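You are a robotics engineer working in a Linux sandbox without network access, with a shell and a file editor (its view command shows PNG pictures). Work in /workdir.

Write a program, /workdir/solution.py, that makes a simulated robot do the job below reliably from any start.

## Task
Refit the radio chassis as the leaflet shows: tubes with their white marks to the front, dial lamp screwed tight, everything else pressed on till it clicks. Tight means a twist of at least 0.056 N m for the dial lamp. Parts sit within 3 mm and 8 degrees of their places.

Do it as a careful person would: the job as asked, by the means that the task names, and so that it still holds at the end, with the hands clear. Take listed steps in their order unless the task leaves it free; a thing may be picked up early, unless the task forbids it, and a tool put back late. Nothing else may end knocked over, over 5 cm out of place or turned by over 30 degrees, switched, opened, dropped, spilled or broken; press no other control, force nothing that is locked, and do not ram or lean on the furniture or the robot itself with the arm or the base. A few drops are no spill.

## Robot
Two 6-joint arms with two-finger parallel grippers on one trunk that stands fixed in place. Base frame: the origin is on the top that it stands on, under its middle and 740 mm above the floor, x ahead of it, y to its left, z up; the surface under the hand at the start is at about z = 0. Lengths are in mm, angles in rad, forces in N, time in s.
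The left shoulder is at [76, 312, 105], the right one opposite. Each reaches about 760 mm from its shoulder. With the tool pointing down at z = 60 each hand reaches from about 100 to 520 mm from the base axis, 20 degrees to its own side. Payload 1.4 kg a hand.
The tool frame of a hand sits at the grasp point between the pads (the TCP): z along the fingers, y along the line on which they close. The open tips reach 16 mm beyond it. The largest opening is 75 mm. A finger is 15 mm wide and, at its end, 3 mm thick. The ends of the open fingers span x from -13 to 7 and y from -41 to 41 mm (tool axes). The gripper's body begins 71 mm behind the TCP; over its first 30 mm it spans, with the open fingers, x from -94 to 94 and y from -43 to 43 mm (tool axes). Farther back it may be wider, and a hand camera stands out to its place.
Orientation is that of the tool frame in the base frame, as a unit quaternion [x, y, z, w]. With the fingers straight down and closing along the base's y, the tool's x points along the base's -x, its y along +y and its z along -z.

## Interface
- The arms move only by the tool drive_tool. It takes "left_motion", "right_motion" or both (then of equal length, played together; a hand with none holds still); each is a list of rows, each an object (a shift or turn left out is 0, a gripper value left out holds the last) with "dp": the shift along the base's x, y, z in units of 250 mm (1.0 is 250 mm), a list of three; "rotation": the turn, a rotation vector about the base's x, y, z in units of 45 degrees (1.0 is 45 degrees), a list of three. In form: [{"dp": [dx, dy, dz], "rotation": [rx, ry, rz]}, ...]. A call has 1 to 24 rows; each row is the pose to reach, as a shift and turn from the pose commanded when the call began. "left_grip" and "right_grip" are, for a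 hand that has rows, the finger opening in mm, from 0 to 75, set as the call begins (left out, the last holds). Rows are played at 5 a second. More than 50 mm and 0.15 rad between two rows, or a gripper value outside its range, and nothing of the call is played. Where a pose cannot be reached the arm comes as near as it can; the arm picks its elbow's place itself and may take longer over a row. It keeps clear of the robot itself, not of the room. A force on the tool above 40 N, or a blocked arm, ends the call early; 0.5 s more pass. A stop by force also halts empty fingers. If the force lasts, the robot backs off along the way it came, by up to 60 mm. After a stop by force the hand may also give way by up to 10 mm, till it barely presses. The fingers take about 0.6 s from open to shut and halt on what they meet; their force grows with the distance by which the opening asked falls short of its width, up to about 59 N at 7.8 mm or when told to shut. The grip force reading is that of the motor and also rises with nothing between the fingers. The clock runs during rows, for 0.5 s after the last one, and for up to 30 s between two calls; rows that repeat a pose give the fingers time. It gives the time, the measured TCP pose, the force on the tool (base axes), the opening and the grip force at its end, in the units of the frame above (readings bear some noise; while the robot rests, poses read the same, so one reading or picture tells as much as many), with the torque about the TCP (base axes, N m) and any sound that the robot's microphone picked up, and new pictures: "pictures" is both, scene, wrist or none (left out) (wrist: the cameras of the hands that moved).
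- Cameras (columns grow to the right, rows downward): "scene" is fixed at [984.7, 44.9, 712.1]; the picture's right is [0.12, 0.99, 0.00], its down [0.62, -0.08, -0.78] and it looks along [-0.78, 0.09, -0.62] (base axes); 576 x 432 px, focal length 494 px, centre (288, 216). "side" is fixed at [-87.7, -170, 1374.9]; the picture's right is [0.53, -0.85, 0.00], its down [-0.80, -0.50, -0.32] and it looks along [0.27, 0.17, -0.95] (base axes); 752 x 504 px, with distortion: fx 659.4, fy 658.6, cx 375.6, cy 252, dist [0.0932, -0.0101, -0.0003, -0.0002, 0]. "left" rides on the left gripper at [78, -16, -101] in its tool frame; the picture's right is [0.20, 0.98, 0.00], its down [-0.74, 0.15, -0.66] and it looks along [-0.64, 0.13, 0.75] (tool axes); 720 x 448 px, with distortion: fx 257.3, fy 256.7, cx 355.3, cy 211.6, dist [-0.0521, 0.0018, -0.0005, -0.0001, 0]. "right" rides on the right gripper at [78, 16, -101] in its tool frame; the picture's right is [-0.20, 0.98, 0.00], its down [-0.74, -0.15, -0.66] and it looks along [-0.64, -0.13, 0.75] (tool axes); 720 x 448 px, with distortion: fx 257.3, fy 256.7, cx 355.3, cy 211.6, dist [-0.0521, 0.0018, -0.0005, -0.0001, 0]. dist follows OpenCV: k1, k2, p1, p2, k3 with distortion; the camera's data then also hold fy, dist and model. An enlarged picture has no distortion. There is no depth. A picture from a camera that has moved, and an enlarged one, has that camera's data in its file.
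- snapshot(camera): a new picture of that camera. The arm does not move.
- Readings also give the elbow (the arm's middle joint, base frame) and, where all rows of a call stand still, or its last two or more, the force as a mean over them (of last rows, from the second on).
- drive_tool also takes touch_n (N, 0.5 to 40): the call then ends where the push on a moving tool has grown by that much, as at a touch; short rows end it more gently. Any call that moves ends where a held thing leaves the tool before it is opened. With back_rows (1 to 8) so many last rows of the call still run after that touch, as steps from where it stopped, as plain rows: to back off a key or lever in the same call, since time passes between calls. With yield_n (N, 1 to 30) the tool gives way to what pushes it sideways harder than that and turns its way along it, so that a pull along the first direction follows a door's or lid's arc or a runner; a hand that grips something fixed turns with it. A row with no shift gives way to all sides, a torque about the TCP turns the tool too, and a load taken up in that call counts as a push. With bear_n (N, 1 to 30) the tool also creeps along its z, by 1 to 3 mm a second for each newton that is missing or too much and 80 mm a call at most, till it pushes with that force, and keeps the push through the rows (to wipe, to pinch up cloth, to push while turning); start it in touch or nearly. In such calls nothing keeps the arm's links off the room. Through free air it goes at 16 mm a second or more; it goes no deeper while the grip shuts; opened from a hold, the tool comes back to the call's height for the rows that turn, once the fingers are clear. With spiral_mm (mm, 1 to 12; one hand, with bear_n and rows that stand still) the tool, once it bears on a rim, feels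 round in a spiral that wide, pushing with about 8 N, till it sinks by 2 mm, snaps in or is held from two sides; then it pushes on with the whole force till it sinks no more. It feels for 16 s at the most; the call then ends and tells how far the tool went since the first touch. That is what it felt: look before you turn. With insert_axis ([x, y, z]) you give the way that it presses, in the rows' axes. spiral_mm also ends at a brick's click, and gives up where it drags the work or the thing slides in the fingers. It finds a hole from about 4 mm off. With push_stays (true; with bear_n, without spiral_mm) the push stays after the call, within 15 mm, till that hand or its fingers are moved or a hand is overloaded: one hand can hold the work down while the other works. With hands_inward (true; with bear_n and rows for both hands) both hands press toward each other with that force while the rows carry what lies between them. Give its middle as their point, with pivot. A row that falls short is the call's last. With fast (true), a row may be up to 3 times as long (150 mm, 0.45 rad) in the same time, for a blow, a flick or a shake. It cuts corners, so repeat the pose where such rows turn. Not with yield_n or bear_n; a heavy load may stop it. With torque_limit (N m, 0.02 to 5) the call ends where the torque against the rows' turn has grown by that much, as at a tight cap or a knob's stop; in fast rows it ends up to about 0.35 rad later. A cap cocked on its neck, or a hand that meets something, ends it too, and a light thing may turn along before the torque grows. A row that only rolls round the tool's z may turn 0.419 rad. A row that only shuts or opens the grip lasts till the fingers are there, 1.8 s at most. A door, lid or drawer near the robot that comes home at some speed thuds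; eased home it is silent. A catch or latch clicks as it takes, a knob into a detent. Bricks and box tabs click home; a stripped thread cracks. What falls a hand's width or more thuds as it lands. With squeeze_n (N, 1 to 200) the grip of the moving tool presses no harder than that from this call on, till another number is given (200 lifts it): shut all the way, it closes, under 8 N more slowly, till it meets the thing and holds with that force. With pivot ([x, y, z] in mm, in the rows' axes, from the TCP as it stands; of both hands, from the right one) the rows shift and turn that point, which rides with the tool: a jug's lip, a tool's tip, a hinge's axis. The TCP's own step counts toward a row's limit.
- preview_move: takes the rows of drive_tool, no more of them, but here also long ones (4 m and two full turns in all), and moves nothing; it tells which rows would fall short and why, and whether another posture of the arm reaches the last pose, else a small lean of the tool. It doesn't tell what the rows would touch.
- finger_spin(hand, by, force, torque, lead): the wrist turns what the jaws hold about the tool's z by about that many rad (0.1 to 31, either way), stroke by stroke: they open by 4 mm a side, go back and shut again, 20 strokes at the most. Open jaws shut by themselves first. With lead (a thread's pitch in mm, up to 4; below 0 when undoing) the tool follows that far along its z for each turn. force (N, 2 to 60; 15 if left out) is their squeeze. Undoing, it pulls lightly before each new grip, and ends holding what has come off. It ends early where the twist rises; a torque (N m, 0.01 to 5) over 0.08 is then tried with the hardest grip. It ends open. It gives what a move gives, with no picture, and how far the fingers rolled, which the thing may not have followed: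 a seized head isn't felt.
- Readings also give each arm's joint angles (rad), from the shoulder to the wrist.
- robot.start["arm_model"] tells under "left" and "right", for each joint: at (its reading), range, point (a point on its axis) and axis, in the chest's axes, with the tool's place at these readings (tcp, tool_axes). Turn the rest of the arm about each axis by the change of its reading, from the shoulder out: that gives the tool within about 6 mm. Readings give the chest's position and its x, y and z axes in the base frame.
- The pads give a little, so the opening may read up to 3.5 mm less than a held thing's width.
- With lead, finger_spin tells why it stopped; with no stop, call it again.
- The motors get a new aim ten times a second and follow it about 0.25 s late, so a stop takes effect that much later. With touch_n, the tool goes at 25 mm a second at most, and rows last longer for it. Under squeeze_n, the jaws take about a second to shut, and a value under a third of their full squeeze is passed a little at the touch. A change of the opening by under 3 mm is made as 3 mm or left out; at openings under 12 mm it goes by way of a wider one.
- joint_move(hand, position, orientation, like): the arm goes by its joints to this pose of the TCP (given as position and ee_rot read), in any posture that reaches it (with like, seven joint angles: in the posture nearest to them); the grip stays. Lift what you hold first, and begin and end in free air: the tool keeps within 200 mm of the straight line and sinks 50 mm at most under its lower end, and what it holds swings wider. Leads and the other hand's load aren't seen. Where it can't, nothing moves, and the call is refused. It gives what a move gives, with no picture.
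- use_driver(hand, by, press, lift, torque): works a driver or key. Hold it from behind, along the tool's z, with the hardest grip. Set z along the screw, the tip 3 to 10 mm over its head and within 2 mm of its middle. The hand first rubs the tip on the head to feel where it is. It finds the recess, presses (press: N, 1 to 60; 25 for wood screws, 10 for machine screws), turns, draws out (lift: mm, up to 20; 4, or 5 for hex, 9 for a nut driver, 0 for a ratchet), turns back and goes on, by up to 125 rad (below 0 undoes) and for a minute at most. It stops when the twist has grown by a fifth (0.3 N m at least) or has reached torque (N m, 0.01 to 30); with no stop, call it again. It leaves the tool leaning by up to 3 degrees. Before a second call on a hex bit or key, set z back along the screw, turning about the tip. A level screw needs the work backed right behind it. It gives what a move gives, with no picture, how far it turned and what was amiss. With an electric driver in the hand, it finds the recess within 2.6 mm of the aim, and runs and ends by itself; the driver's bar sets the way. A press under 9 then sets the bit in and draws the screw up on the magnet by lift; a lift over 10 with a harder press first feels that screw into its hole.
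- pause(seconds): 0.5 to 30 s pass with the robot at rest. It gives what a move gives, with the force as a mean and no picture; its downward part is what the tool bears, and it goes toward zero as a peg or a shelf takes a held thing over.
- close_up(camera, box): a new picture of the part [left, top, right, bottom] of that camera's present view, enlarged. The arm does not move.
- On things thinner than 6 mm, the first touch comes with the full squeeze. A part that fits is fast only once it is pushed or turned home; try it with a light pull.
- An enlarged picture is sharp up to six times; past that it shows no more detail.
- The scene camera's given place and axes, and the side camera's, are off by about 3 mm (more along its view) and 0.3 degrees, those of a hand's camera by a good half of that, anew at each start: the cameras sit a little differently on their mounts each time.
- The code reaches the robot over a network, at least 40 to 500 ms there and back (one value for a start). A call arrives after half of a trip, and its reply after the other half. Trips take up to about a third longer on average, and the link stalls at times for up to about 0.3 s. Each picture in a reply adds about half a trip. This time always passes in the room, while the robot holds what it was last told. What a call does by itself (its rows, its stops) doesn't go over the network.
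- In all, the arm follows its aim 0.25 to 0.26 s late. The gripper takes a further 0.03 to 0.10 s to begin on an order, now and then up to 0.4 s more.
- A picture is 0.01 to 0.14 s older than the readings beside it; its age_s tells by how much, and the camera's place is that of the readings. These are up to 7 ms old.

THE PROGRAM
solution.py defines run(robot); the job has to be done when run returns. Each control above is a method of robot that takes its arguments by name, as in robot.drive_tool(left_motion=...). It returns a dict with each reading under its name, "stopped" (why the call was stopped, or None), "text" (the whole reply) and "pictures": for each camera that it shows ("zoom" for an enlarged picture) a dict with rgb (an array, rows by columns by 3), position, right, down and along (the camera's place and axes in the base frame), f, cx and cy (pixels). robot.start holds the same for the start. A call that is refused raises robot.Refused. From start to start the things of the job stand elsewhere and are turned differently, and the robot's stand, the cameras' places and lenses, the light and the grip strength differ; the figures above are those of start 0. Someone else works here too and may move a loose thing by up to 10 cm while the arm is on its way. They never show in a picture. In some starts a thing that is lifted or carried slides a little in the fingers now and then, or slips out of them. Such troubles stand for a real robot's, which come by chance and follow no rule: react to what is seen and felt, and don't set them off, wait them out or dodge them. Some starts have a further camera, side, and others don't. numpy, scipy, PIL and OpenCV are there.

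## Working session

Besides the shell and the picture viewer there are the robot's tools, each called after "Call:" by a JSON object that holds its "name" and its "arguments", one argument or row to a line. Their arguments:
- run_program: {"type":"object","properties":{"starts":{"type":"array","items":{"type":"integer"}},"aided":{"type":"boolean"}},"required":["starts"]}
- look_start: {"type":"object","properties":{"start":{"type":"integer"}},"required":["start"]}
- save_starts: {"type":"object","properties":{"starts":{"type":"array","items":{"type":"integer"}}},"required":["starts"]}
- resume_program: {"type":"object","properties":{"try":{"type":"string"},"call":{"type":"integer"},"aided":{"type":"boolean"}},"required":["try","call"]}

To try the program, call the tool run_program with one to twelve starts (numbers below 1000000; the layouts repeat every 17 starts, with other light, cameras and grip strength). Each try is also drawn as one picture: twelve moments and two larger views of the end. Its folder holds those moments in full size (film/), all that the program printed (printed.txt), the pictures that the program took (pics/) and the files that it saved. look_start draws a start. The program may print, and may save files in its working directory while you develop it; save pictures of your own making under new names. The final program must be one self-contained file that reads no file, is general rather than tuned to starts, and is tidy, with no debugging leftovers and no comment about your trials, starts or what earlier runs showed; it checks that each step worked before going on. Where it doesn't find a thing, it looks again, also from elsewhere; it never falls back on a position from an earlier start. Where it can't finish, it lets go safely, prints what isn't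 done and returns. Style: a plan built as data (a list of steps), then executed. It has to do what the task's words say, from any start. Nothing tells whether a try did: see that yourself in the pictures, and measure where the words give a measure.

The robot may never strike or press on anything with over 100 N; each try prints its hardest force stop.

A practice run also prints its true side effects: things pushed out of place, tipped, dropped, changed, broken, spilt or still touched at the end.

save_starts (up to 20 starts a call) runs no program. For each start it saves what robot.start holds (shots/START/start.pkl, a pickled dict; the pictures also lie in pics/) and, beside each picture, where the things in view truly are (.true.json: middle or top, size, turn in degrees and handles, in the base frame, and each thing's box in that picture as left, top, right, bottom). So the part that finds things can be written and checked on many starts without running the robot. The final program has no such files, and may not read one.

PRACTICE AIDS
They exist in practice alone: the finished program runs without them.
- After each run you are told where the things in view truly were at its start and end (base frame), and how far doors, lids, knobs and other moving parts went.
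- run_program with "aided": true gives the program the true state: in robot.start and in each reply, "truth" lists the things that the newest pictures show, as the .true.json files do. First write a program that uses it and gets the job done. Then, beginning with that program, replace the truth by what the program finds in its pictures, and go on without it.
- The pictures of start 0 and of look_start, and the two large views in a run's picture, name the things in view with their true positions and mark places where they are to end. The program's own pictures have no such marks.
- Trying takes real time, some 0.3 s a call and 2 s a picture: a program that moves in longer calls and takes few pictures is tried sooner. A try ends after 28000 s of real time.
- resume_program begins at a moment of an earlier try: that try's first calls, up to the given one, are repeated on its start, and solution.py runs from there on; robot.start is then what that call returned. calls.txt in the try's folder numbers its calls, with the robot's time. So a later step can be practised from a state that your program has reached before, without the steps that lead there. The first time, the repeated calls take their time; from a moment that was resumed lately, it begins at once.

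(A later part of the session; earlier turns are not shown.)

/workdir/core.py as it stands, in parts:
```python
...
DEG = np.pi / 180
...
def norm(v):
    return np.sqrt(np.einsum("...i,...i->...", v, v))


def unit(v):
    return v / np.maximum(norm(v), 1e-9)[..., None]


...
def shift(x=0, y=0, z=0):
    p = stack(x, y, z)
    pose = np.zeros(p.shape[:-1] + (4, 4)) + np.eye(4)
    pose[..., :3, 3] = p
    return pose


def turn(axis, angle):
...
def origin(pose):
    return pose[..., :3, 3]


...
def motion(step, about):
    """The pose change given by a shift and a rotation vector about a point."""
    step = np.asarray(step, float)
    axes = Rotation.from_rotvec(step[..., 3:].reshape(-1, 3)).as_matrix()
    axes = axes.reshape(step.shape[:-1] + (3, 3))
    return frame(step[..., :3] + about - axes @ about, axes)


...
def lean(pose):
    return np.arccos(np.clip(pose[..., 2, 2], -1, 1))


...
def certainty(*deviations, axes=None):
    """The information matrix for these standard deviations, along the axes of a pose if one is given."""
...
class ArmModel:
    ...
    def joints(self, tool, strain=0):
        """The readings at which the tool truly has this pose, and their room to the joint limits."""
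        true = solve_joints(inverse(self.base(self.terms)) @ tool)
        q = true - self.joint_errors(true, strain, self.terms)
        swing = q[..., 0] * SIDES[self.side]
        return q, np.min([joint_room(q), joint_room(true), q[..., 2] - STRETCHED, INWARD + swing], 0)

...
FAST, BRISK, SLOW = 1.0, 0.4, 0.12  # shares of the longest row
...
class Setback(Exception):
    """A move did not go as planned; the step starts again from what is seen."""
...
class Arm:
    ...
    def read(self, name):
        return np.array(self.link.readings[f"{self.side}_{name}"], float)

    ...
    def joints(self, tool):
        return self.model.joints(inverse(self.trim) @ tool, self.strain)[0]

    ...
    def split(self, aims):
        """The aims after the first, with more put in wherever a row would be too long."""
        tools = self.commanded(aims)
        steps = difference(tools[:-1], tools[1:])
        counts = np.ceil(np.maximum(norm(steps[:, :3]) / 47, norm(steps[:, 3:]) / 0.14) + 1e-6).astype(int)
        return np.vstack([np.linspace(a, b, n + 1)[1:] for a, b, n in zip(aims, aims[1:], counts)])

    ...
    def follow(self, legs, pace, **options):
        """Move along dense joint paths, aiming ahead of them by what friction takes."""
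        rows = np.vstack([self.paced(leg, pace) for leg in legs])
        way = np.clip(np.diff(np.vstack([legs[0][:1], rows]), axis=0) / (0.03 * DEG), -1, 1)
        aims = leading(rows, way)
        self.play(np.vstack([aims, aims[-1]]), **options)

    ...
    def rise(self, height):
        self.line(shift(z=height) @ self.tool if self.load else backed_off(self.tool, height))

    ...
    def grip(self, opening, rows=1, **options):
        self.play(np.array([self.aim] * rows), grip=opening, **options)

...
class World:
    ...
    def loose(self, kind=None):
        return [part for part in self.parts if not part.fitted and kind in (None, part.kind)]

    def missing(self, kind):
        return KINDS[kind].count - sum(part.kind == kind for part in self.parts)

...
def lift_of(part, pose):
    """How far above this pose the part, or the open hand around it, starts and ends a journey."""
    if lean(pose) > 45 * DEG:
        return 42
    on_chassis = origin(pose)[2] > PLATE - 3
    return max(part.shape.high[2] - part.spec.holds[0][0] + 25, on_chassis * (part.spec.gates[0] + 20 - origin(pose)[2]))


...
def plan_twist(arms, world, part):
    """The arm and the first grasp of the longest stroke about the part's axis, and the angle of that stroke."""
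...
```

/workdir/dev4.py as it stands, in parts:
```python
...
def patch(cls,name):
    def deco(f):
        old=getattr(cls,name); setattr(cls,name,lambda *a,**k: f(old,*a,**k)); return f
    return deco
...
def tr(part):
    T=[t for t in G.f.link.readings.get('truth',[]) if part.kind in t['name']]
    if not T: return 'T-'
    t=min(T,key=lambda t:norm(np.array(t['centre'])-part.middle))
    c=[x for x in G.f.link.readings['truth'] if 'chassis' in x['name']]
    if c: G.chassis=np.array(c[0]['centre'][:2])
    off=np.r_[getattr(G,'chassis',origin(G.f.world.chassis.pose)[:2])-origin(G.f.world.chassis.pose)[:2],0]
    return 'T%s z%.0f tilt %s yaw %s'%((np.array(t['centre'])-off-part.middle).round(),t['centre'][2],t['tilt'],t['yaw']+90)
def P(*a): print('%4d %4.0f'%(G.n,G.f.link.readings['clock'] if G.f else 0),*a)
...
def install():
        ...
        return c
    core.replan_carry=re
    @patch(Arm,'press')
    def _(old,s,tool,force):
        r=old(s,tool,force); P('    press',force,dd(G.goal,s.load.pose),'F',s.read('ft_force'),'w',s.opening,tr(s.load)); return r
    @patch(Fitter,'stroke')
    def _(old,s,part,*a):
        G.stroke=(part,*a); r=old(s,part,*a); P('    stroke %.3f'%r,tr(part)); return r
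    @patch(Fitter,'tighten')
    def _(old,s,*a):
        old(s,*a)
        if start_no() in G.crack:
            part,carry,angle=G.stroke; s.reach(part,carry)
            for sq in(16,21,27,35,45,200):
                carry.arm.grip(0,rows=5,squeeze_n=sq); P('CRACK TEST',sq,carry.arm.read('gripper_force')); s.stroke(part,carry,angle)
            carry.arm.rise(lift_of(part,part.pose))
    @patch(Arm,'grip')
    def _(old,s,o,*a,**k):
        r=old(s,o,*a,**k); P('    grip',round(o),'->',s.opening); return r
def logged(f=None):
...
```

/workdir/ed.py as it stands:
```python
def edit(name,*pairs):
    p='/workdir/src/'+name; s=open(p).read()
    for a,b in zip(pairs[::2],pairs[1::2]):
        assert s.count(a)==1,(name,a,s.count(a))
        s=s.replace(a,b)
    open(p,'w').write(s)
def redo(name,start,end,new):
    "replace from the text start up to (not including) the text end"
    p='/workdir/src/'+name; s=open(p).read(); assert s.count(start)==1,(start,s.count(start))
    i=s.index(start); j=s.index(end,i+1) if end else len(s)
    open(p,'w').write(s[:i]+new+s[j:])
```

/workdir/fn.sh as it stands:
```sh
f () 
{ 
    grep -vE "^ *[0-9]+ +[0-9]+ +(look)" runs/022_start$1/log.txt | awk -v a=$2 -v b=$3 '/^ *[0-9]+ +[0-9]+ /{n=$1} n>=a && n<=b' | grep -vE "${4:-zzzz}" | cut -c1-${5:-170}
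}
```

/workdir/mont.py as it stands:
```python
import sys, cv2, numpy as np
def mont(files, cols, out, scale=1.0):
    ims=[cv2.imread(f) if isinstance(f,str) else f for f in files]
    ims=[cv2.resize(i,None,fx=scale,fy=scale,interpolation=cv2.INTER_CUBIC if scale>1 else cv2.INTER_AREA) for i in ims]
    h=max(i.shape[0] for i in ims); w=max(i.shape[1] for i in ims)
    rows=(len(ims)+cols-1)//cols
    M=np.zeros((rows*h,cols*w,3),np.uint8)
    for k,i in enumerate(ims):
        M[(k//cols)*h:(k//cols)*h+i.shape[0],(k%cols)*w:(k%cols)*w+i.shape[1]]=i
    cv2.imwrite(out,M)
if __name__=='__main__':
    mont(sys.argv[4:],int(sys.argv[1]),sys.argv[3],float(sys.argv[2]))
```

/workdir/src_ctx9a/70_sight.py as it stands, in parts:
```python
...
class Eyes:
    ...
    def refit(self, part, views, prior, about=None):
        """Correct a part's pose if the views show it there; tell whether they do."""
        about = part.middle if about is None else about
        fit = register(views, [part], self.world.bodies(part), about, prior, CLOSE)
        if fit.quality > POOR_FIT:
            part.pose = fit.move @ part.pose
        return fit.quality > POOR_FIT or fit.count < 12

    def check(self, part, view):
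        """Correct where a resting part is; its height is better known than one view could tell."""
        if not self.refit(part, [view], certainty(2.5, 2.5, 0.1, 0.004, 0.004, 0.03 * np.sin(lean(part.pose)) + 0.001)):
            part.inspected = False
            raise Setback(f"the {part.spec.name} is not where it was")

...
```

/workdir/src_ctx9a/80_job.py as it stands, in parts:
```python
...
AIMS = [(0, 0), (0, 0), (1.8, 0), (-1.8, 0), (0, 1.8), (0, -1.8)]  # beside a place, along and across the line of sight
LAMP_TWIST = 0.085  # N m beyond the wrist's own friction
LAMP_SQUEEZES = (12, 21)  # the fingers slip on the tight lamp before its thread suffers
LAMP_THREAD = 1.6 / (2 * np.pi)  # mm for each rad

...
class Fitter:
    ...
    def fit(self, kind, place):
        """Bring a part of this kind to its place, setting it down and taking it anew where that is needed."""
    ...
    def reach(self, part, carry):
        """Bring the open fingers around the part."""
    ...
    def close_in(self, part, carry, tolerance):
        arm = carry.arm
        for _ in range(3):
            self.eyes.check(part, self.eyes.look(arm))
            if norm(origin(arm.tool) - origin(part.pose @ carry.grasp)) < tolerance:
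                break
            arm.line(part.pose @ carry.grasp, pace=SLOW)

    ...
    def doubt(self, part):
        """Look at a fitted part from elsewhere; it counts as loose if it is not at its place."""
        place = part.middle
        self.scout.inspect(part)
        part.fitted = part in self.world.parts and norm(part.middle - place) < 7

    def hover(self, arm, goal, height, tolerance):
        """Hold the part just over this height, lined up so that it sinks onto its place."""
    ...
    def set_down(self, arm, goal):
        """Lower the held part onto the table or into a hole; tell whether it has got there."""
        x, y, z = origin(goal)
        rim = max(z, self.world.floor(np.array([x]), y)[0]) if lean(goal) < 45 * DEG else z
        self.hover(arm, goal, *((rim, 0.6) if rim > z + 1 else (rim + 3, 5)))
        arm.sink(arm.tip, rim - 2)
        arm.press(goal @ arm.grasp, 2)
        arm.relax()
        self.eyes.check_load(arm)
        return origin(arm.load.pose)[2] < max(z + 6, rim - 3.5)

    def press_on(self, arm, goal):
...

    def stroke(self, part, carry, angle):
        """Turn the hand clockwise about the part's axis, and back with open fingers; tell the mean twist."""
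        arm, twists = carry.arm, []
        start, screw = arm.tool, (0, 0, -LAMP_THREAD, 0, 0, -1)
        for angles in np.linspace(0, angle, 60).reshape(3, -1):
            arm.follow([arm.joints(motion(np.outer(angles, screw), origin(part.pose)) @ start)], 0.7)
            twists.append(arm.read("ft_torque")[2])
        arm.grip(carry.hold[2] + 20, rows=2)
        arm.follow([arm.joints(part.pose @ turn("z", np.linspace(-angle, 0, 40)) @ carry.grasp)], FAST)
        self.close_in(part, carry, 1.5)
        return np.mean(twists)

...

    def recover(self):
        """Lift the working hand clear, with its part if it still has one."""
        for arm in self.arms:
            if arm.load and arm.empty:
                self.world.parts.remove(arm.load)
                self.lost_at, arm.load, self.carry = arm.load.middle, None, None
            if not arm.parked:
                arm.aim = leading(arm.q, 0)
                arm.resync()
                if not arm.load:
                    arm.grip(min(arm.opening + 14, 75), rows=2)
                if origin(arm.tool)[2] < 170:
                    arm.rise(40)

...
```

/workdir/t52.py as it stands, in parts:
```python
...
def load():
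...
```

```bash
cd /workdir; python3 - <<'E'
from ed import *
edit('70_sight.py','''        """Correct where a resting part is; its height is better known than one view could tell."""
        if not self.refit(part, [view], certainty(2.5, 2.5, 0.1, 0.004, 0.004, 0.03 * np.sin(lean(part.pose)) + 0.001)):
''','''        """Correct where a resting part is; its height and its distance are better known than one view could tell."""
        sight = np.r_[unit(origin(view.pose) - part.middle), 0, 0, 0]
        prior = certainty(2.5, 2.5, 0.1, 0.004, 0.004, 0.03 * np.sin(lean(part.pose)) + 0.001)
        if not self.refit(part, [view], prior + np.outer(sight, sight) / 0.25 ** 2):
''')
edit('80_job.py','''        self.hover(arm, goal, *((rim, 0.6) if rim > z + 1 else (rim + 3, 5)))
''','''        into_hole = rim > z + 1
        self.hover(arm, goal, *((rim, 0.6) if into_hole else (rim + 3, 5)))
''','''        return origin(arm.load.pose)[2] < max(z + 6, rim - 3.5)
''','''        return origin(arm.load.pose)[2] < (rim - 3.5 if into_hole else z + 14)
''','''LAMP_TWIST = 0.085  # N m beyond the wrist's own friction
LAMP_SQUEEZES = (12, 21)  # the fingers slip on the tight lamp before its thread suffers
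''','''LAMP_TWIST = 0.11  # N m beyond the wrist's own friction
LIGHT_SQUEEZE, FIRM_SQUEEZE = 12, 28  # with either, the fingers slip on the tight lamp before its thread suffers
''')
redo('80_job.py','    def stroke(','    def recover(','''    def stroke(self, part, carry, angle, limit=np.inf):
        """Turn the hand clockwise about the part's axis, up to this twist, and back with open fingers."""
        arm, twists = carry.arm, []
        start, screw = arm.tool, (0, 0, -LAMP_THREAD, 0, 0, -1)
        for angles in np.linspace(0, angle, 12 * round(angle / (30 * DEG))).reshape(-1, 12):
            arm.follow([arm.joints(motion(np.outer(angles, screw), origin(part.pose)) @ start)], 0.8)
            twists.append(arm.read("ft_torque")[2])
            if twists[-1] > limit:
                break
        if arm.opening < carry.hold[2] + 5:
            part.pose = shift(z=max(-LAMP_THREAD * angles[-1], part.spec.seat - origin(part.pose)[2])) @ part.pose
        arm.grip(carry.hold[2] + 20, rows=2)
        arm.follow([arm.joints(part.pose @ turn("z", np.linspace(-angles[-1], 0, 40)) @ carry.grasp)], FAST)
        self.close_in(part, carry, 1.5)
        return np.array(twists)

    def tighten(self, kind, place):
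        """Run the lamp down in a light grip, then turn it in a firmer one until two strokes in a row find it tight."""
        for part in [part for part in self.world.parts if part.kind == kind and part.fitted and not part.inspected]:
            self.doubt(part)
        if self.carry or self.world.loose(kind) or self.world.missing(kind):
            self.fit(kind, place)
        part = next(part for part in self.world.parts if part.kind == kind)
        carry, angle = plan_twist(self.arms, self.world, part)
        self.world.failed_tools.append((carry.arm, part.pose @ carry.grasp))
        self.reach(part, carry)
        friction, squeeze, tight = self.stroke(part, carry, angle).mean(), LIGHT_SQUEEZE, []
        while tight[-2:] != [True, True]:
            if len(tight) * angle > 7 * 2 * np.pi:
                raise Setback(f"the {part.spec.name} does not get tight")
            carry.arm.grip(0, rows=5, squeeze_n=squeeze)
            twists = self.stroke(part, carry, angle, friction + LAMP_TWIST) - friction
            tight.append(squeeze == FIRM_SQUEEZE and twists[-1] > LAMP_TWIST)
            if twists.mean() > LAMP_TWIST / 3 or len(tight) * angle > 3.5 * 2 * np.pi:
                squeeze = FIRM_SQUEEZE
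        self.world.failed_tools.pop()
        carry.arm.rise(lift_of(part, part.pose))

''')
s=open('dev4.py').read()
s=s.replace("P('    stroke %.3f'%r,tr(part))","P('    stroke',' '.join('%.2f'%x for x in r),tr(part))")
a=s.index("    @patch(Fitter,'tighten')"); b=s.index("    @patch(Arm,'grip')"); s=s[:a]+s[b:]
s=s.replace("P('    grip',round(o),'->',s.opening)","P('    grip',round(o),'->',s.opening,k.get('squeeze_n',''))")
open('dev4.py','w').write(s)
E
python3 build.py; . ./fn.sh; f 51 795 860 "fit knob|  grip" 200
```

```text
 798 1541     hover 74 [-0.1 -0.1 14. ] [-0.2  0.1  0.1] miss 0.4 T[ 1.  1. -1.] z88 tilt 9 yaw -63.0
 800 1545     press 6 [-1.3  0.1  2.8] [-1.   0.1  0.3] F [-1.2  2.5  8.5] w 25.4 T[ 2. -0. -2.] z76 tilt 8 yaw -63.0
 801 1546     press 12 [-1.6  1.2  2.9] [-0.3  0.1  0.3] F [ 0.1  1.4 12.6] w 25.4 T[ 2. -1. -2.] z76 tilt 8 yaw -63.0
 802 1548     press 18 [-1.1  1.1  4. ] [ 0.1 -0.   0.2] F [ 0.2  0.4 20. ] w 25.4 T[ 2. -1. -3.] z76 tilt 8 yaw -63.0
 803 1550     press 24 [-1.2 -0.6  0.8] [-0.5 -0.   0.3] F [-0.8  1.  22.6] w 25.4 T[ 2.  0. -0.] z76 tilt 8 yaw -63.0
 809 1556     hover 74 [ 0.2  0.1 13.9] [-0.3  0.1 -0. ] miss 0.2 T[-1.  2. -2.] z87 tilt 8 yaw -63.0
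 811 1560     press 6 [ 0.8 -1.7  3.5] [-1.5 -0.  -0.1] F [-0.1  2.7  6.5] w 25.4 T[-0.  1. -3.] z76 tilt 8 yaw -63.0
 812 1562     press 12 [0.6 0.3 3.9] [-0.5 -0.2  0. ] F [ 0.   0.9 13.1] w 25.4 T[-0. -1. -3.] z76 tilt 8 yaw -63.0
 813 1563     press 18 [0.4 0.4 4.3] [-0.3 -0.3  0.1] F [-1.   0.  18.8] w 25.4 T[ 0. -1. -4.] z76 tilt 8 yaw -63.0
 814 1565     press 24 [-0.4 -1.6  1.1] [-0.8 -0.2  0.2] F [-0.1  0.7 23. ] w 25.4 T[ 1.  1. -0.] z76 tilt 8 yaw -63.0
 821 1572     hover 74 [ 0.   0.2 15.5] [0.1 0.2 0.3] miss 0.1 T[-0.  1. -2.] z89 tilt 8 yaw -62.0
 823 1576     press 6 [-1.  -1.7  2.9] [-1.3  0.8  0.3] F [-0.5  3.4  6.3] w 25.4 T[-1.  1. -2.] z76 tilt 9 yaw -62.0
 824 1578     press 12 [-1.4 -0.4  2.3] [-0.6  0.7  0.4] F [-1.   1.9 12.9] w 25.4 T[-0.  0. -2.] z76 tilt 8 yaw -62.0
 825 1579     press 18 [-3.   0.6  3. ] [-0.4  0.4  0.7] F [-1.   1.4 18.9] w 25.4 T[ 2. -1. -2.] z76 tilt 8 yaw -62.0
 826 1581     press 24 [-2.4 -1.5 -0.1] [-0.8  0.5  0.6] F [ 0.3  0.9 24.3] w 25.4 T[1. 1. 1.] z76 tilt 8 yaw -62.0
 834 1590     hover 74 [ 0.3  0.2 13.6] [-0.4  0.   0.2] miss 0.3 T[-1.  1. -3.] z86 tilt 8 yaw -63.0
 836 1593     press 6 [ 1.3  0.1 12.3] [-0.6 -0.3  0.1] F [1.1 1.6 7.2] w 25.4 T[-1.  2. -2.] z86 tilt 7 yaw -63.0
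 837 1595     press 12 [ 2.1 -0.7  2.8] [-0.4  0.3 -0.1] F [1.8 1.  6.4] w 25.4 T[ 0.  0. -2.] z76 tilt 8 yaw -63.0
 838 1596     press 18 [ 1.6 -0.7  3. ] [-0.3  0.2 -0. ] F [ 0.1  1.2 18.9] w 25.4 T[ 1.  0. -2.] z76 tilt 8 yaw -63.0
 839 1598    [drive_tool] right hand out of reach, approached as far as the arm can: row 3 (row 3: the arm would meet the robot's body; short by 5.0 mm and 0.017 rad)
Setback in 'press on knob 3 of 3': a pose was out of reach.
 840 1599 RECOVER real 2957 cpu 146
 842 1601 DELIVER real 2963 cpu 146
 842 1601     replanned [226. -71.  25.] lean 90 False
 848 1616     hover 27.6 [-0.3 -1.   7.3] [-0.7 -0.3  0.2] miss 2.3 T[-0.  3.  1.] z33 tilt 97 yaw -54.0
 850 1620     press 2 [-1.  -1.1 -2.4] [-1.2  1.2  0.2] F [ 3.8 -0.6  1.9] w 25.4 T[-1.  2.  1.] z23 tilt 97 yaw -53.0
 854 1625   plan knob@[229. -81.  25.] lean 90  right h11 pitch   50 -> SEAT [264.  51.  65.] lean 0 cost 2.9  q [ 20.   5.  49. -53. -40.  88.] | [ 69.   0.  34. -81.  27.  25.] 0.1s
 858 1632   again True [0.98, 0.67, 0.72, 0.98, 0.99, 0.7] knob@[230. -78.  22.] lean 94 turned 4 T[-1. -0. -0.] z22 tilt 94 yaw -60.0
 858 1632   plan knob@[230. -78.  22.] lean 94 insp right h11 pitch   60 -> SEAT [264.  51.  65.] lean 0 cost 4.3  q [ 24.   2.  48. -52. -34.  94.] | [ 72.  -3.  45. -98.  33.  22.] 0.1s
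 858 1632 TAKE real 3006 cpu 152
```

```bash
cd /workdir; . ./fn.sh; f 51 745 797 "zzz" 200
```

```text
 745 1454       fit knob q0.68 n99 [ 0.  -0.2  0.1] [-0.  0.  0.] T[-1.  0. -0.] z75 tilt 0 yaw 203.0
 745 1454   plan knob@[ 187. -289.   13.] lean 93  right h11 pitch -120 -> rest [ 174. -169.   16.] lean 90 cost 8.8  q [ -1.  10.  40. -24.  -3.   3.] | [  9. -15.  62. -41. -29.  75.] 3.4s
 750 1468   again True [0.91, 0.91, 0.68, 0.0, 0.0, 0.68] knob@[ 188. -288.   14.] lean 94 turned 2 T[-2.  0. -1.] z13 tilt 94 yaw 187.0
 750 1468   plan knob@[ 188. -288.   14.] lean 94 insp right h11 pitch -120 -> rest [ 174. -169.   16.] lean 90 cost 8.7  q [  0.   9.  40. -24.  -2.   3.] | [  9. -15.  62. -40. -29.  75.] 3.4s
 750 1468 TAKE real 2710 cpu 141
 753 1476       fit knob q0.63 n80 [-0.2 -0.   0. ] [0.  0.  0.1] T[-2.  0. -1.] z13 tilt 94 yaw 187.0
 755 1478       fit knob q0.58 n80 [0.5 0.4 0. ] [0. 0. 0.] T[-2.  0. -1.] z13 tilt 94 yaw 187.0
 757 1480       fit knob q0.59 n80 [-0.4 -0.4  0. ] [-0.   0.   0.2] T[-2.  1. -1.] z13 tilt 94 yaw 187.0
 758 1482     grip 0 -> 26.7
 759 1482       fit knob q0.63 n35 [0.  0.4 0. ] [0. 0. 0.] T[-2.  0. -1.] z13 tilt 94 yaw 187.0
 760 1484 DELIVER real 2731 cpu 142
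 762 1488       fit knob q0.44 n37 [-0.   0.1  0.9] [ 0.1  0.1 -0. ] T[-2.  1. -1.] z56 tilt 91 yaw 114.0
 765 1491       fit knob q0.49 n72 [-0.1  0.2  1.6] [ 0.2  0.1 -0. ] T[-3.  0. -2.] z22 tilt 91 yaw 113.0
 765 1491     hover 18.6 [ 0.3 -1.5  8.5] [-0.6  0.6 -0.1] miss 4.3 T[-3.  0. -2.] z22 tilt 91 yaw 113.0
 767 1495     press 2 [ 1.5 -1.1  0.7] [-0.5  0.9 -0.1] F [ 1.8 -0.2  1.4] w 26.7 T[-2. -0. -2.] z14 tilt 90 yaw 113.0
 769 1497       fit knob q0.51 n72 [-0.1  0.2  1.4] [ 0.1  0.1 -0. ] T[-3.  0. -2.] z14 tilt 90 yaw 113.0
 770 1498     grip 40 -> 39.7
 771 1500   plan knob@[ 172. -161.   16.] lean 90  right h11 pitch   50 -> SEAT [264.  51.  65.] lean 0 cost 3.4  q [ 80.  23.  30. -20.  20. -26.] | [ 75.  14.  15. -52.  47.  63.] 0.1s
 775 1507   again True [0.83, 0.83, 0.57, 0.69, 0.8, 0.0] knob@[ 170. -162.   14.] lean 86 turned 5 T[-2.  1. -1.] z13 tilt 94 yaw 121.0
 775 1507   plan knob@[ 170. -162.   14.] lean 86 insp right h11 pitch   50 -> SEAT [264.  51.  65.] lean 0 cost 2.9  q [ 81.  19.  33. -23.  19. -28.] | [ 75.  14.  15. -52.  46.  63.] 0.1s
 775 1507 TAKE real 2771 cpu 143
 779 1516       fit knob q0.52 n80 [-0.8  1.5  0. ] [-0.  -0.  -0.9] T[-1. -1. -1.] z13 tilt 94 yaw 121.0
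 781 1519       fit knob q0.52 n80 [ 0.5 -0.3  0. ] [-0.1 -0.  -0.1] T[-2. -0. -1.] z13 tilt 94 yaw 121.0
 783 1520       fit knob q0.53 n80 [0.3 0.7 0. ] [-0.1 -0.   0. ] T[-2. -1. -1.] z13 tilt 94 yaw 121.0
 784 1522     grip 0 -> 25.4
 785 1522       fit knob q0.67 n33 [-0.1  0.2 -0. ] [-0.  -0.   0.7] T[-2. -1. -1.] z13 tilt 94 yaw 121.0
 786 1525 DELIVER real 2795 cpu 144
 789 1531       fit knob q0.60 n35 [ 0.1 -0.  -0.1] [ 0.   0.1 -0. ] T[-1.  1. -2.] z107 tilt 9 yaw -62.0
 792 1534       fit knob q0.58 n70 [ 0.1 -0.   0.1] [ 0.   0.1 -0. ] T[-1.  1. -2.] z88 tilt 9 yaw -62.0
```

```bash
cd /workdir; . ./fn.sh; f 63 530 560 "zzz" 180;  f 63 622 660 "zzz" 180
```

```text
 531  978       fit shield q0.73 n116 [0.1 0.2 0.1] [-0.1  0.1 -0.2] T[-1. -0. -1.] z28 tilt 90 yaw 235.0
 533  980       fit shield q0.74 n102 [ 0.5 -0.   0. ] [-0.1  0.   0.2] T[-1. -0. -1.] z28 tilt 90 yaw 235.0
 534  982     grip 0 -> 38.1
 535  982       fit shield q0.72 n58 [-0.  -0.4 -0. ] [ 0.  -0.   0.1] T[-1.  0. -1.] z28 tilt 90 yaw 235.0
 536  984 DELIVER real 1899 cpu 84
 540  996       fit shield q0.14 n78 [0. 0. 0.] [0. 0. 0.] T[ 37. -10.  13.] z122 tilt 62 yaw 190.0
 543  999       fit shield q0.22 n156 [0. 0. 0.] [0. 0. 0.] T[37. -9. 13.] z78 tilt 63 yaw 190.0
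 544 1001     hover 12.0 [-2.1  7.2 10.4] [ 0.7 -1.1  2.7] miss 2.9 T[ 38. -10.  15.] z79 tilt 63 yaw 191.0
 546 1004     press 2 [-1.9  4.9  0.6] [ 0.5 -0.1  0.6] F [-2.2  2.  -1. ] w 37.7 T[37. -9. 12.] z66 tilt 62 yaw 190.0
 548 1005       fit shield q0.17 n156 [0. 0. 0.] [0. 0. 0.] T[38. -9. 12.] z66 tilt 62 yaw 190.0
 549 1007     grip 46 -> 46.6
 550 1009   plan shield@[ 305. -214.   30.] lean 90  right h58 pitch   70 -> SEAT [292.  60.  49.] lean 0 cost 9.3  q [ 18.  31.   3. -15.  -1.   6.] | [ 38.  23.   7. -47. -69. -7
 550 1009   plan shield@[228. 405.  54.] lean 0  left  h58 pitch   20 -> SEAT [292.  60.  49.] lean 0 cost 0.4  q [ 26. -19.  42. -33. -16. -44.] | [-44.   7.  10. -34.   1.   2.] 
 554 1018   again False [0.0, 0.66, 0.0, 0.0, 0.0, 0.0] shield@[222. 405.  28.] lean 90 turned 90 T[29. -6.  1.] z29 tilt 90 yaw 166.0
 554 1018   found shield@[250. 398.  28.] lean 90 T[1. 1. 1.] z29 tilt 90 yaw 166.0
 554 1018   plan shield@[ 305. -214.   30.] lean 90  right h58 pitch   70 -> SEAT [292.  60.  49.] lean 0 cost 9.3  q [ 18.  31.   3. -15.  -1.   6.] | [ 38.  23.   7. -47. -69. -7
 554 1018   plan shield@[250. 398.  28.] lean 90  left  h58 pitch  -60 -> rest [230. 520.   9.] lean 0 cost 6.0  q [ 36. -22.  55. -50.  22.  50.] | [ 85.   3.  56. -63.  58. -95.]
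 558 1030   again True [1.11, 1.11, 0.71, 0.0, 0.0, 0.96] shield@[250. 398.  29.] lean 90 turned 0 T[1. 1. 0.] z29 tilt 90 yaw 166.0
 558 1030   plan shield@[ 305. -214.   30.] lean 90  right h58 pitch   70 -> SEAT [292.  60.  49.] lean 0 cost 9.3  q [ 18.  31.   3. -15.  -1.   6.] | [ 38.  23.   7. -47. -69. -7
 558 1030   plan shield@[250. 398.  29.] lean 90 insp left  h72 pitch  -60 -> rest [330. -40.   9.] lean 0 cost 5.9  q [ 40. -24.  55. -46.  23.  53.] | [-73.  35.   5. -42. -58.  
 558 1030 TAKE real 1990 cpu 95
 623 1145   again True [1.09, 1.08, 1.01, 0.0, 0.0, 1.0] shield@[ 305. -214.   29.] lean 90 turned 1 T[-1.  1. -1.] z28 tilt 90 yaw 13.0
 623 1145   plan shield@[ 305. -214.   29.] lean 90 insp right h58 pitch   90 -> rest [ 353. -119.   29.] lean 90 cost 10.3  q [ 19.  12.  23. -36.   1.   7.] | [ 15.  18.  15. -34
 623 1145 TAKE real 2200 cpu 110
 626 1154       fit shield q0.72 n112 [-0.   0.4  0. ] [-0.   0.  -0.1] T[-1.  0. -1.] z28 tilt 90 yaw 13.0
 628 1156       fit shield q0.72 n111 [-0.1 -0.   0. ] [ 0.  -0.  -0.1] T[-1.  0. -1.] z28 tilt 90 yaw 13.0
 629 1158     grip 0 -> 38.1
 630 1158       fit shield q0.71 n82 [ 0.5 -0.1  0. ] [-0.   0.  -0.2] T[-2.  1. -1.] z28 tilt 90 yaw 12.0
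 631 1160 DELIVER real 2226 cpu 110
 633 1163       fit shield q0.27 n82 [0. 0. 0.] [0. 0. 0.] T[ -2.  -0. -12.] z59 tilt 78 yaw 253.0
 633 1163       slid? [-0.8  0.  21.4] [  0.  -12.6  -0.1] T[ -2.  -0. -12.] z59 tilt 78 yaw 253.0
 635 1165       fit shield q0.34 n164 [0. 0. 0.] [0. 0. 0.] T[ -1.   0. -12.] z72 tilt 78 yaw 248.0
 635 1165       SLID [-0.9 -0.1 21.5] [  0.  -12.7  -0.2] T[ -1.   0. -12.] z72 tilt 78 yaw 248.0
 637 1167       fit shield q0.75 n126 [-0.  -0.  -0.1] [-0. -0.  0.] T[-2.  1. -0.] z70 tilt 90 yaw -69.0
 640 1170       fit shield q0.69 n126 [-0.   0.   0.1] [0.1 0.1 0. ] T[-1. -0. -0.] z38 tilt 90 yaw -69.0
 640 1170     hover 31.699999999999996 [ 0.7 -0.3  9.4] [-0.2 -0.1  0. ] miss 0.9 T[-1. -0. -0.] z38 tilt 90 yaw -69.0
 642 1173     press 2 [-1.2 -0.1  0.3] [-0.4  1.4  0.1] F [ 3.1 -0.6  2.8] w 37.7 T[-2. -1.  0.] z29 tilt 90 yaw -67.0
 644 1175       fit shield q0.64 n126 [-0.   0.1  0.4] [ 0.3  0.1 -0. ] T[-2.  0. -0.] z29 tilt 90 yaw -67.0
 645 1176     grip 60 -> 59.8
 646 1178   plan shield@[ 369. -161.   29.] lean 90  right h58 pitch   50 -> rest [370. -40.   9.] lean 0 cost 5.7  q [ -1.  34.   9. -25. -35.  63.] | [ 48.   2.  36. -85.  26.  2
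 650 1185   again True [1.03, 1.03, 0.96, 0.0, 0.0, 0.96] shield@[ 367. -162.   29.] lean 90 turned 0 T[-2.  0. -0.] z29 tilt 90 yaw -68.0
 650 1185   plan shield@[ 367. -162.   29.] lean 90 insp right h58 pitch   50 -> rest [370. -40.   9.] lean 0 cost 5.7  q [ -1.  33.  10. -26. -35.  63.] | [ 48.   2.  36. -84.  26
 650 1185 TAKE real 2278 cpu 113
 653 1189       fit shield q0.62 n91 [-0.2 -0.3  0.1] [0.  0.  0.4] T[-2.  0. -0.] z29 tilt 90 yaw -68.0
 655 1191       fit shield q0.64 n91 [0.  0.2 0.1] [ 0.1  0.  -0.3] T[-2.  0. -0.] z29 tilt 90 yaw -68.0
 656 1192     grip 0 -> 38.4
 657 1192       fit shield q0.67 n58 [ 0.1 -0.2  0. ] [ 0.   0.  -0.2] T[-2.  0. -0.] z29 tilt 90 yaw -68.0
 658 1194 DELIVER real 2295 cpu 113
```

```bash
cd /workdir; cat > t85.py <<'E'
import sys,glob,re,numpy as np
n=0
for run in sorted(glob.glob('runs/02[012]_*')):
    L=open(run+'/log.txt').read().split('\n'); held=False; out=[]
    for l in L:
        if ' DELIVER' in l: held=True
        if ' grip ' in l or 'Setback' in l: held=False
        m=re.search(r'fit (\w+) q([\d.]+) n(\d+).*T\[(.*?)\] z\d+ tilt (\d+)',l)
        if m and held:
            n+=1; q=float(m.group(2)); e=np.linalg.norm(np.array(m.group(4).split(),float))
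            if q<.38 or (e>6 and '62' not in run): out.append('%s:%s q%.2f n%s e%.0f'%(l.split()[0],m.group(1),q,m.group(3),e))
    if out: print(run[5:],' | '.join(out)[:400])
print(n)
E
python3 t85.py; . ./fn.sh; f 63 660 700 "fit |grip|press " 200 | tail -22
```

```text
021_start36 444:cover q0.00 n0 e1
022_start54 228:black q0.40 n55 e7 | 230:black q0.38 n110 e7
022_start55 618:shield q0.57 n174 e6
022_start63 540:shield q0.14 n78 e40 | 543:shield q0.22 n156 e40 | 548:shield q0.17 n156 e41 | 633:shield q0.27 n82 e12 | 635:shield q0.34 n164 e12
022_start65 647:shield q0.48 n58 e8 | 649:shield q0.45 n116 e7
1512
 664 1204     hover 12.0 [-2.4 -1.7  8.3] [-0.5  0.3  0. ] miss 4.1 T[-1.  1.  0.] z62 tilt 1 yaw -56.0
 670 1212   plan shield@[368. -42.  54.] lean 0  left  h72 pitch   30 -> SEAT [353. 200.  49.] lean 0 cost 1.0  q [-50.  29. -11. -40. -15. -28.] | [-22.  -5.  22. -41. -11. -18.] 0.1s
 674 1220   again True [0.88, 0.88, 0.6, 0.0, 0.0] shield@[368. -42.  53.] lean 0 turned 0 T[-1.  0.  1.] z54 tilt 0 yaw -56.0
 674 1220   plan shield@[368. -42.  53.] lean 0 insp left  h72 pitch   30 -> SEAT [353. 200.  49.] lean 0 cost 1.0  q [-50.  29. -11. -40. -15. -28.] | [-22.  -5.  22. -41. -11. -18.] 0.1s
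 674 1220 TAKE real 2341 cpu 115
 683 1236 DELIVER real 2361 cpu 116
 690 1245     hover 132 [-1.4 -0.2 89.8] [-0.  -0.1 -0. ] miss 0.9 T[ 0. -0.  1.] z184 tilt 0 yaw -39.0
 693 1248     hover 82 [-0.  -0.6 40.4] [-0.3 -0.1  0.1] miss 0.6 T[-0.  0.  0.] z134 tilt 0 yaw -39.0
 700 1255     hover 60 [ 0.9 -0.5 16.8] [-0.   0.1  0.1] miss 0.1 T[-0. -1.  1.] z111 tilt 0 yaw -39.0
```

```bash
cd /workdir; . ./fn.sh; grep -B8 -A4 "no free path" runs/022_start63/log.txt | cut -c1-200;  grep -B6 -A4 "no free path" runs/022_start62/log.txt | cut -c1-220 | head -24; echo; f 55 596 632 "grip" 150
```

```text
 746 1326   plan knob@[  58. -141.   10.] lean 0  left  h11 pitch   -0 -> SEAT [226. 178.  65.] lean 0 cost 1.2  q [-83.  38. -15. -21.   2. -94.] | [-34.  -1.  25. -20.   1.  -2.] 0.1s
 746 1326   plan knob@[ 213. -212.   19.] lean 0  right h11 pitch   30 -> SEAT [226. 178.  65.] lean 0 cost 1.7  q [ 47. -20.  53. -33.  30.  94.] | [ 74.  34. -21. -43.  13.  26.] 0.1s
 748 1332   look l q0.84 n39 ch q0.61 n1 [-1.7 -0.6  0.2] [ 0.  -0.  -0.3]
 752 1343   look r q0.81 n115 ch q0.00 n0 [ 0.1 -0.2 -0.1] [-0.   0.2 -0.1]
 752 1343   again True [1.07, 0.95, 1.07, 0.75, 0.75] knob@[  58. -141.   10.] lean 0 turned 0 T[-1.  0. -0.] z10 tilt 0 yaw -29.0
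 752 1343   plan knob@[ 213. -212.   19.] lean 0  left  h11 pitch   30 -> SEAT [226. 178.  65.] lean 0 cost 1.8  q [-70.  44. -24. -47.  11.  20.] | [-22. -21.  41. -30.  28.  66.] 0.1s
 752 1343   plan knob@[  58. -141.   10.] lean 0 insp left  h11 pitch   -0 -> SEAT [226. 178.  65.] lean 0 cost 1.2  q [-83.  38. -14. -22.   2. -94.] | [-33.  -1.  25. -20.   1.  -2.] 0.1s
 752 1343 TAKE real 2551 cpu 123
Setback in 'press on knob 2 of 3': there is no free path.
 753 1348 RECOVER real 2557 cpu 124
 753 1348   plan knob@[ 213. -212.   19.] lean 0  left  h11 pitch   30 -> SEAT [226. 178.  65.] lean 0 cost 1.8  q [-70.  44. -24. -47.  11.  20.] | [-22. -21.  41. -30.  28.  66.] 0.1s
 753 1348   plan knob@[  58. -141.   10.] lean 0  left  h11 pitch   -0 -> SEAT [226. 178.  65.] lean 0 cost 1.4  q [-83.  44. -24. -18.   2. -65.] | [-33.  -1.  25. -20.   1.  -2.] 0.1s
 755 1353   look r q0.71 n173 ch q0.64 n118 [0.4 0.9 1. ] [ 0.1  0.1 -0.1]
 986 1794   look l q0.82 n95 ch q0.64 n15 [-0.3 -0.5  0.2] [ 0.1 -0.  -0.2]
 988 1799   look l q0.67 n145 ch q0.41 n47 [ 0.2  0.6 -0.3] [0.2 0.2 0. ]
 988 1799   again True [0.96, 0.96, 0.77, 0.0, 0.0] cover@[127. -19.  32.] lean 0 turned 0 T[ 0.  1. -1.] z31 tilt 0 yaw 134.0
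 988 1799   plan cover@[ 428. -261.   28.] lean 90  right h42 pitch  -90 -> rest [ 382. -231.   27.] lean 90 cost 9.6  q [  6.  33.  -7. -24.  -1.  -8.] | [ 11.  18.  16. -32.  -1. -57.] 3.2s
 988 1799   plan cover@[127. -19.  32.] lean 0 insp left  h42 pitch   20 -> SEAT [419.  60.  49.] lean 0 cost 0.2  q [-78.   6.  26. -50.  -5. -18.] | [-33.  28. -15. -31.   9.  24.] 0.1s
 988 1799 TAKE real 3371 cpu 145
Setback in 'press on coil cover 1 of 2': there is no free path.
 988 1799 RECOVER real 3372 cpu 146
 990 1806     grip 75 -> 75.0
Not done: press on coil cover 1 of 2.
Not done: press on coil cover 2 of 2.

 597 1286       fit shield q0.47 n86 [ 3.3 -3.1  0. ] [ 0.  -0.1  0. ] T[-2.  3.  2.] z56 tilt 0 yaw 260.0
 598 1288 DELIVER real 2305 cpu 87
 600 1293       fit shield q0.49 n87 [ 0.2 -0.   0.5] [-0.1 -0.3 -0. ] T[-5.  3.  1.] z199 tilt 0 yaw -85.0
 603 1296       fit shield q0.53 n174 [0.  0.1 0.7] [ 0.1 -0.6 -0. ] T[-4.  2.  2.] z184 tilt 0 yaw -85.0
 603 1296     hover 132 [-1.5  0.2 88.6] [ 0.3 -0.2 -0.1] miss 0.9 T[-4.  2.  2.] z184 tilt 0 yaw -85.0
 605 1300       fit shield q0.56 n174 [ 0.3 -0.2  0.6] [-0.1 -0.7 -0. ] T[-4.  2.  2.] z134 tilt 1 yaw -85.0
 605 1300     hover 82 [ 0.3 -0.5 38.8] [-0.4 -0.1  0.1] miss 0.3 T[-4.  2.  2.] z134 tilt 1 yaw -85.0
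 607 1302       fit shield q0.58 n174 [ 0.6 -0.4  0.6] [-0.2 -0.8 -0. ] T[-4.  3.  2.] z112 tilt 0 yaw -85.0
 613 1311     hover 60 [ 1.7 -1.3 16.3] [-0.2 -0.3  0.1] miss 1.4 T[-4.  2.  2.] z112 tilt 0 yaw -85.0
 615 1315     press 6 [ 1.4 -2.2 10.6] [-0.  -0.2 -0.1] F [ 1.1 -0.4  8.5] w 38.5 T[-3.  3.  2.] z106 tilt 1 yaw -85.0
 616 1317     press 12 [ 2.1 -1.9 10.6] [-0.2 -0.4 -0.1] F [ 1.1 -0.6 13.9] w 38.5 T[-5.  3.  2.] z106 tilt 0 yaw -85.0
 618 1319       fit shield q0.57 n174 [ 0.6 -0.5  0.6] [-0.3 -0.9 -0. ] T[-5.  3.  2.] z106 tilt 0 yaw -85.0
 620 1321       fit shield q0.57 n174 [ 0.7 -0.5  0.6] [-0.4 -0.9 -0. ] T[-5.  3.  1.] z111 tilt 0 yaw -85.0
 620 1321       slid? [ 4.1 -1.6 -2.7] [ 0.4  1.  -0.1] T[-5.  3.  1.] z111 tilt 0 yaw -85.0
 622 1324       fit shield q0.57 n174 [ 0.9 -0.7  0.5] [-0.5 -0.9 -0. ] T[-4.  3.  2.] z125 tilt 1 yaw -90.0
 622 1324       SLID [ 4.5 -1.9 -3.3] [ 0.4  0.9 -0.1] T[-4.  3.  2.] z125 tilt 1 yaw -90.0
 624 1327       fit shield q0.77 n170 [-0.1  0.   0.1] [-0.1 -0.  -0. ] T[-0.  1.  0.] z111 tilt 0 yaw -86.0
 624 1327     hover 60 [ 0.3 -0.3 17.3] [ 0.1 -0.2 -0.5] miss 0.4 T[-0.  1.  0.] z111 tilt 0 yaw -86.0
 626 1332     press 6 [-0.1 -0.5  3.3] [ 0.5  0.4 -0.6] F [ 2.3 -1.3  8.2] w 37.7 T[-1.  2. -2.] z95 tilt 0 yaw -90.0
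 627 1334     press 12 [-0.2 -0.   2.4] [ 0.4  0.1 -0.5] F [ 0.4 -1.2 14. ] w 37.7 T[-1.  1. -1.] z95 tilt 1 yaw -90.0
 628 1336    [drive_tool] heard: snap
 628 1336     press 18 [ 2.1 -1.4  3.2] [ 0.1 -0.4 -0.6] F [ 1.  -0.5 19. ] w 37.7 T[-2.  3. -3.] z94 tilt 1 yaw -90.0
 630 1338       fit shield q0.57 n169 [-0.1  0.1  0. ] [-0.1 -0.   0. ] T[-0.  1. -2.] z94 tilt 1 yaw -90.0
```

```bash
cd /workdir; . ./fn.sh; grep -B9 -A12 "did not close" runs/022_start61/log.txt | grep -v look | cut -c1-190; echo; grep -B5 -A8 "no hand can" runs/022_start79/log.txt | grep -v look| cut -c1-190; grep -n "force" runs/022_start54/log.txt runs/022_start65/log.txt | cut -c1-250; python3 - <<'E'
import pickle
for s in (54,65):
    L=pickle.load(open('/workdir/runs/022_start%d/log.pkl'%s,'rb'))
    for e in L:
        if e['state'].get('stopped'): print(s,e['n'],e['control'],e['state']['stopped'])
E
```

```text
  83  196   again True [1.09, 1.1, 0.84, 0.73, 0.77, 0.85] lamp@[300. 436.  16.] lean 84 turned 2 T[ 1. -0.  1.] z17 tilt 85 yaw -68.0
  83  196   plan lamp@[300. 436.  16.] lean 84 insp RESCUE left cost 16.0 2.1s
  83  196 TAKE real 351 cpu 49
  87  207       fit lamp q0.77 n45 [ 0.4  0.4 -0. ] [-0.  -0.   0.2] T[ 0. -1.  1.] z17 tilt 85 yaw -68.0
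  89  210       fit lamp q0.74 n42 [-0.8 -0.1 -0. ] [ 0.   0.  -1.5] T[ 1. -1.  1.] z17 tilt 85 yaw -68.0
  90  212     grip 0 -> 27.1
Setback in 'put the dial lamp into its holder': the fingers did not close on the dial lamp.
  90  212 RECOVER real 372 cpu 49
  92  214     grip 41 -> 41.2
  93  215   plan lamp@[300. 437.  16.] lean 84  RESCUE left cost 18.9 2.1s
  98  227   again True [1.13, 1.13, 0.86, 0.72, 0.58, 0.86] lamp@[301. 436.  16.] lean 84 turned 2 T[1. 1. 1.] z17 tilt 85 yaw -68.0
  98  227   plan lamp@[301. 436.  16.] lean 84 insp RESCUE left cost 18.3 2.2s
  98  227 TAKE real 400 cpu 54
 102  239       fit lamp q0.81 n53 [0.6 0.5 0. ] [-0.  -0.   0.5] T[0. 0. 1.] z17 tilt 85 yaw -68.0
 104  242       fit lamp q0.76 n47 [ 0.1  0.1 -0. ] [-0.  -0.  -0.1] T[0. 0. 1.] z17 tilt 85 yaw -68.0

  87  191   again True [1.03, 1.04, 0.85, 0.92, 0.0, 0.83] lamp@[295. 358.  17.] lean 84 turned 2 T[-1.  1.  0.] z17 tilt 85 yaw -52.0
  87  191   plan lamp@[295. 358.  17.] lean 84 insp RESCUE None cost inf 1.8s
  87  191 TAKE real 357 cpu 49
Setback in 'put the dial lamp into its holder': no hand can get at the dial lamp.
  87  191 RECOVER real 357 cpu 49
  89  195     grip 75 -> 74.9
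  90  197   plan lamp@[295. 358.  17.] lean 84  RESCUE None cost inf 2.3s
  94  206   again True [1.13, 1.11, 0.79, 0.95, 0.7, 0.93] lamp@[295. 358.  17.] lean 84 turned 1 T[-2.  1.  0.] z17 tilt 85 yaw -52.0
  94  206   plan lamp@[295. 358.  17.] lean 84 insp RESCUE left cost 15.4 2.1s
  94  206 TAKE real 381 cpu 54
runs/022_start54/log.txt:294: 337  657    [drive_tool] heard: snap | stopped in row 5 (left hand): the force on the tool passed its limit at 40 N (the readings are from after the stop); the commanded pose is now the measured one
runs/022_start65/log.txt:293: 341  653    [drive_tool] heard: snap | stopped in row 5 (left hand): the force on the tool passed its limit at 40 N (the readings are from after the stop); the commanded pose is now the measured one
54 337 drive_tool stopped in row 5 (left hand): the force on the tool passed its limit at 40 N (the readings are from after the stop); the commanded pose is now the measured one
65 341 drive_tool stopped in row 5 (left hand): the force on the tool passed its limit at 40 N (the readings are from after the stop); the commanded pose is now the measured one
65 480 drive_tool stopped in row 6 (right hand): the held thing left the tool; the commanded pose is now the measured one
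```

```bash
cd /workdir; cat t80.py; for s in 51 61 62 79; do echo $s; grep -E "plan lamp.*insp|grip 0 -> .* 200|replanned" runs/022_start$s/log.txt | awk '$1<150' | cut -c1-150 | head -8; done; sed -n 22,35p dev3.py
```

```text
from dev4 import *
L=int(sys.argv[1]); kind=sys.argv[2]
f=Fitter(FakeRobot(load_start(L))); w=f.world=reworld(pickle.load(open('worlds/%d.pkl'%L,'rb'))); arms=f.arms
p=w.loose(kind)[int(sys.argv[3]) if len(sys.argv)>3 else 0]
for seed in range(4):
    w.failed_tools=[(None,None)]*seed
    t=time.time(); c=plan_rescue(arms,w,p,w.seat(kind,PLACES[kind][0]))
    if c.arm is None: print('none'); continue
    T=p.pose@c.grasp; op=c.hold[2]+10
    print('%.1fs'%(time.time()-t),np.round(c.hold,1),'cost %.1f'%c.cost,'z',T[:3,2],'x',T[:3,0],'aside %.1f'%apply(inverse(c.grasp),np.array([0,0,c.hold[0]]))[1])
    for nm,pts in(('fingers',finger_points(op)),('palm',c.arm.palm)):
        P_=apply(T,pts); ds=[(round(float(distance_to([b],P_+(0,0,0)).min()),1),getattr(b,'kind','fix'),pts[distance_to([b],P_).argmin()].round().tolist()) for b in w.bodies(p)]
        print('   ',nm,sorted(ds)[:2])
51
  57  147   plan lamp@[264. 409.  17.] lean 83 insp RESCUE left cost 14.2 2.3s
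  65  162     replanned [111. 452.   8.] lean 90 False
  80  188   plan lamp@[128. 457.   9.] lean 84 insp left  h25 pitch   50 -> SEAT [310. 214.  55.] lean 0 cost 3.8  q [ 48.  22.  28. -22. -14.  21.] |
61
  83  196   plan lamp@[300. 436.  16.] lean 84 insp RESCUE left cost 16.0 2.1s
  98  227   plan lamp@[301. 436.  16.] lean 84 insp RESCUE left cost 18.3 2.2s
 109  247     replanned [289. 492.  18.] lean 90 False
 124  273   plan lamp@[268. 496.  17.] lean 86 insp left  h25 pitch   50 -> SEAT [343. 236.  55.] lean 0 cost 4.7  q [ 71.  10.  41. -47.  33. -85.] |
62
  86  197   plan lamp@[302. 362.  17.] lean 85 insp RESCUE left cost 16.4 2.3s
  95  216     replanned [278. 421.  18.] lean 90 False
 110  240   plan lamp@[267. 439.  18.] lean 87 insp left  h25 pitch   50 -> SEAT [348. 188.  55.] lean 0 cost 4.1  q [ 60.  26.  21. -21.  27. -47.] |
79
  87  191   plan lamp@[295. 358.  17.] lean 84 insp RESCUE None cost inf 1.8s
  94  206   plan lamp@[295. 358.  17.] lean 84 insp RESCUE left cost 15.4 2.1s
 103  225     replanned [278. 421.  18.] lean 90 False
 118  248   plan lamp@[266. 438.  18.] lean 82 insp left  h25 pitch   40 -> SEAT [339. 183.  55.] lean 0 cost 2.8  q [ 61.  30.  19. -19.  30. -46.] |
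def entries(run):
    out=[]
    with open(run+'/views.pkl','rb') as f:
        while True:
            try: out.append(pickle.load(f))
            except EOFError: return out
def review(e):
    v=View({**e['pic'],'rgb':cv2.imdecode(e['pic']['rgb'],1)},e['pose']); v.hide([apply(e['tool'],h) for h in hand_hulls(e['opening'])],3); return v
def reworld(e):
    w=mkworld(e['board'],e['chassis'],e['leaflet']); w.parts=[Part(k,p) for k,p in e['parts']]; return w
def survey_world(S):
    E=entries('runs/012_start%d'%S); w=reworld(E[-1]); lf=[t for e in E for t in e['truth'] if 'leaflet' in t['name']]
    if lf: w.leaflet.pose=flat_pose(lf[0],-96)
    w.parts=[]; return [review(e) for e in E],w
```

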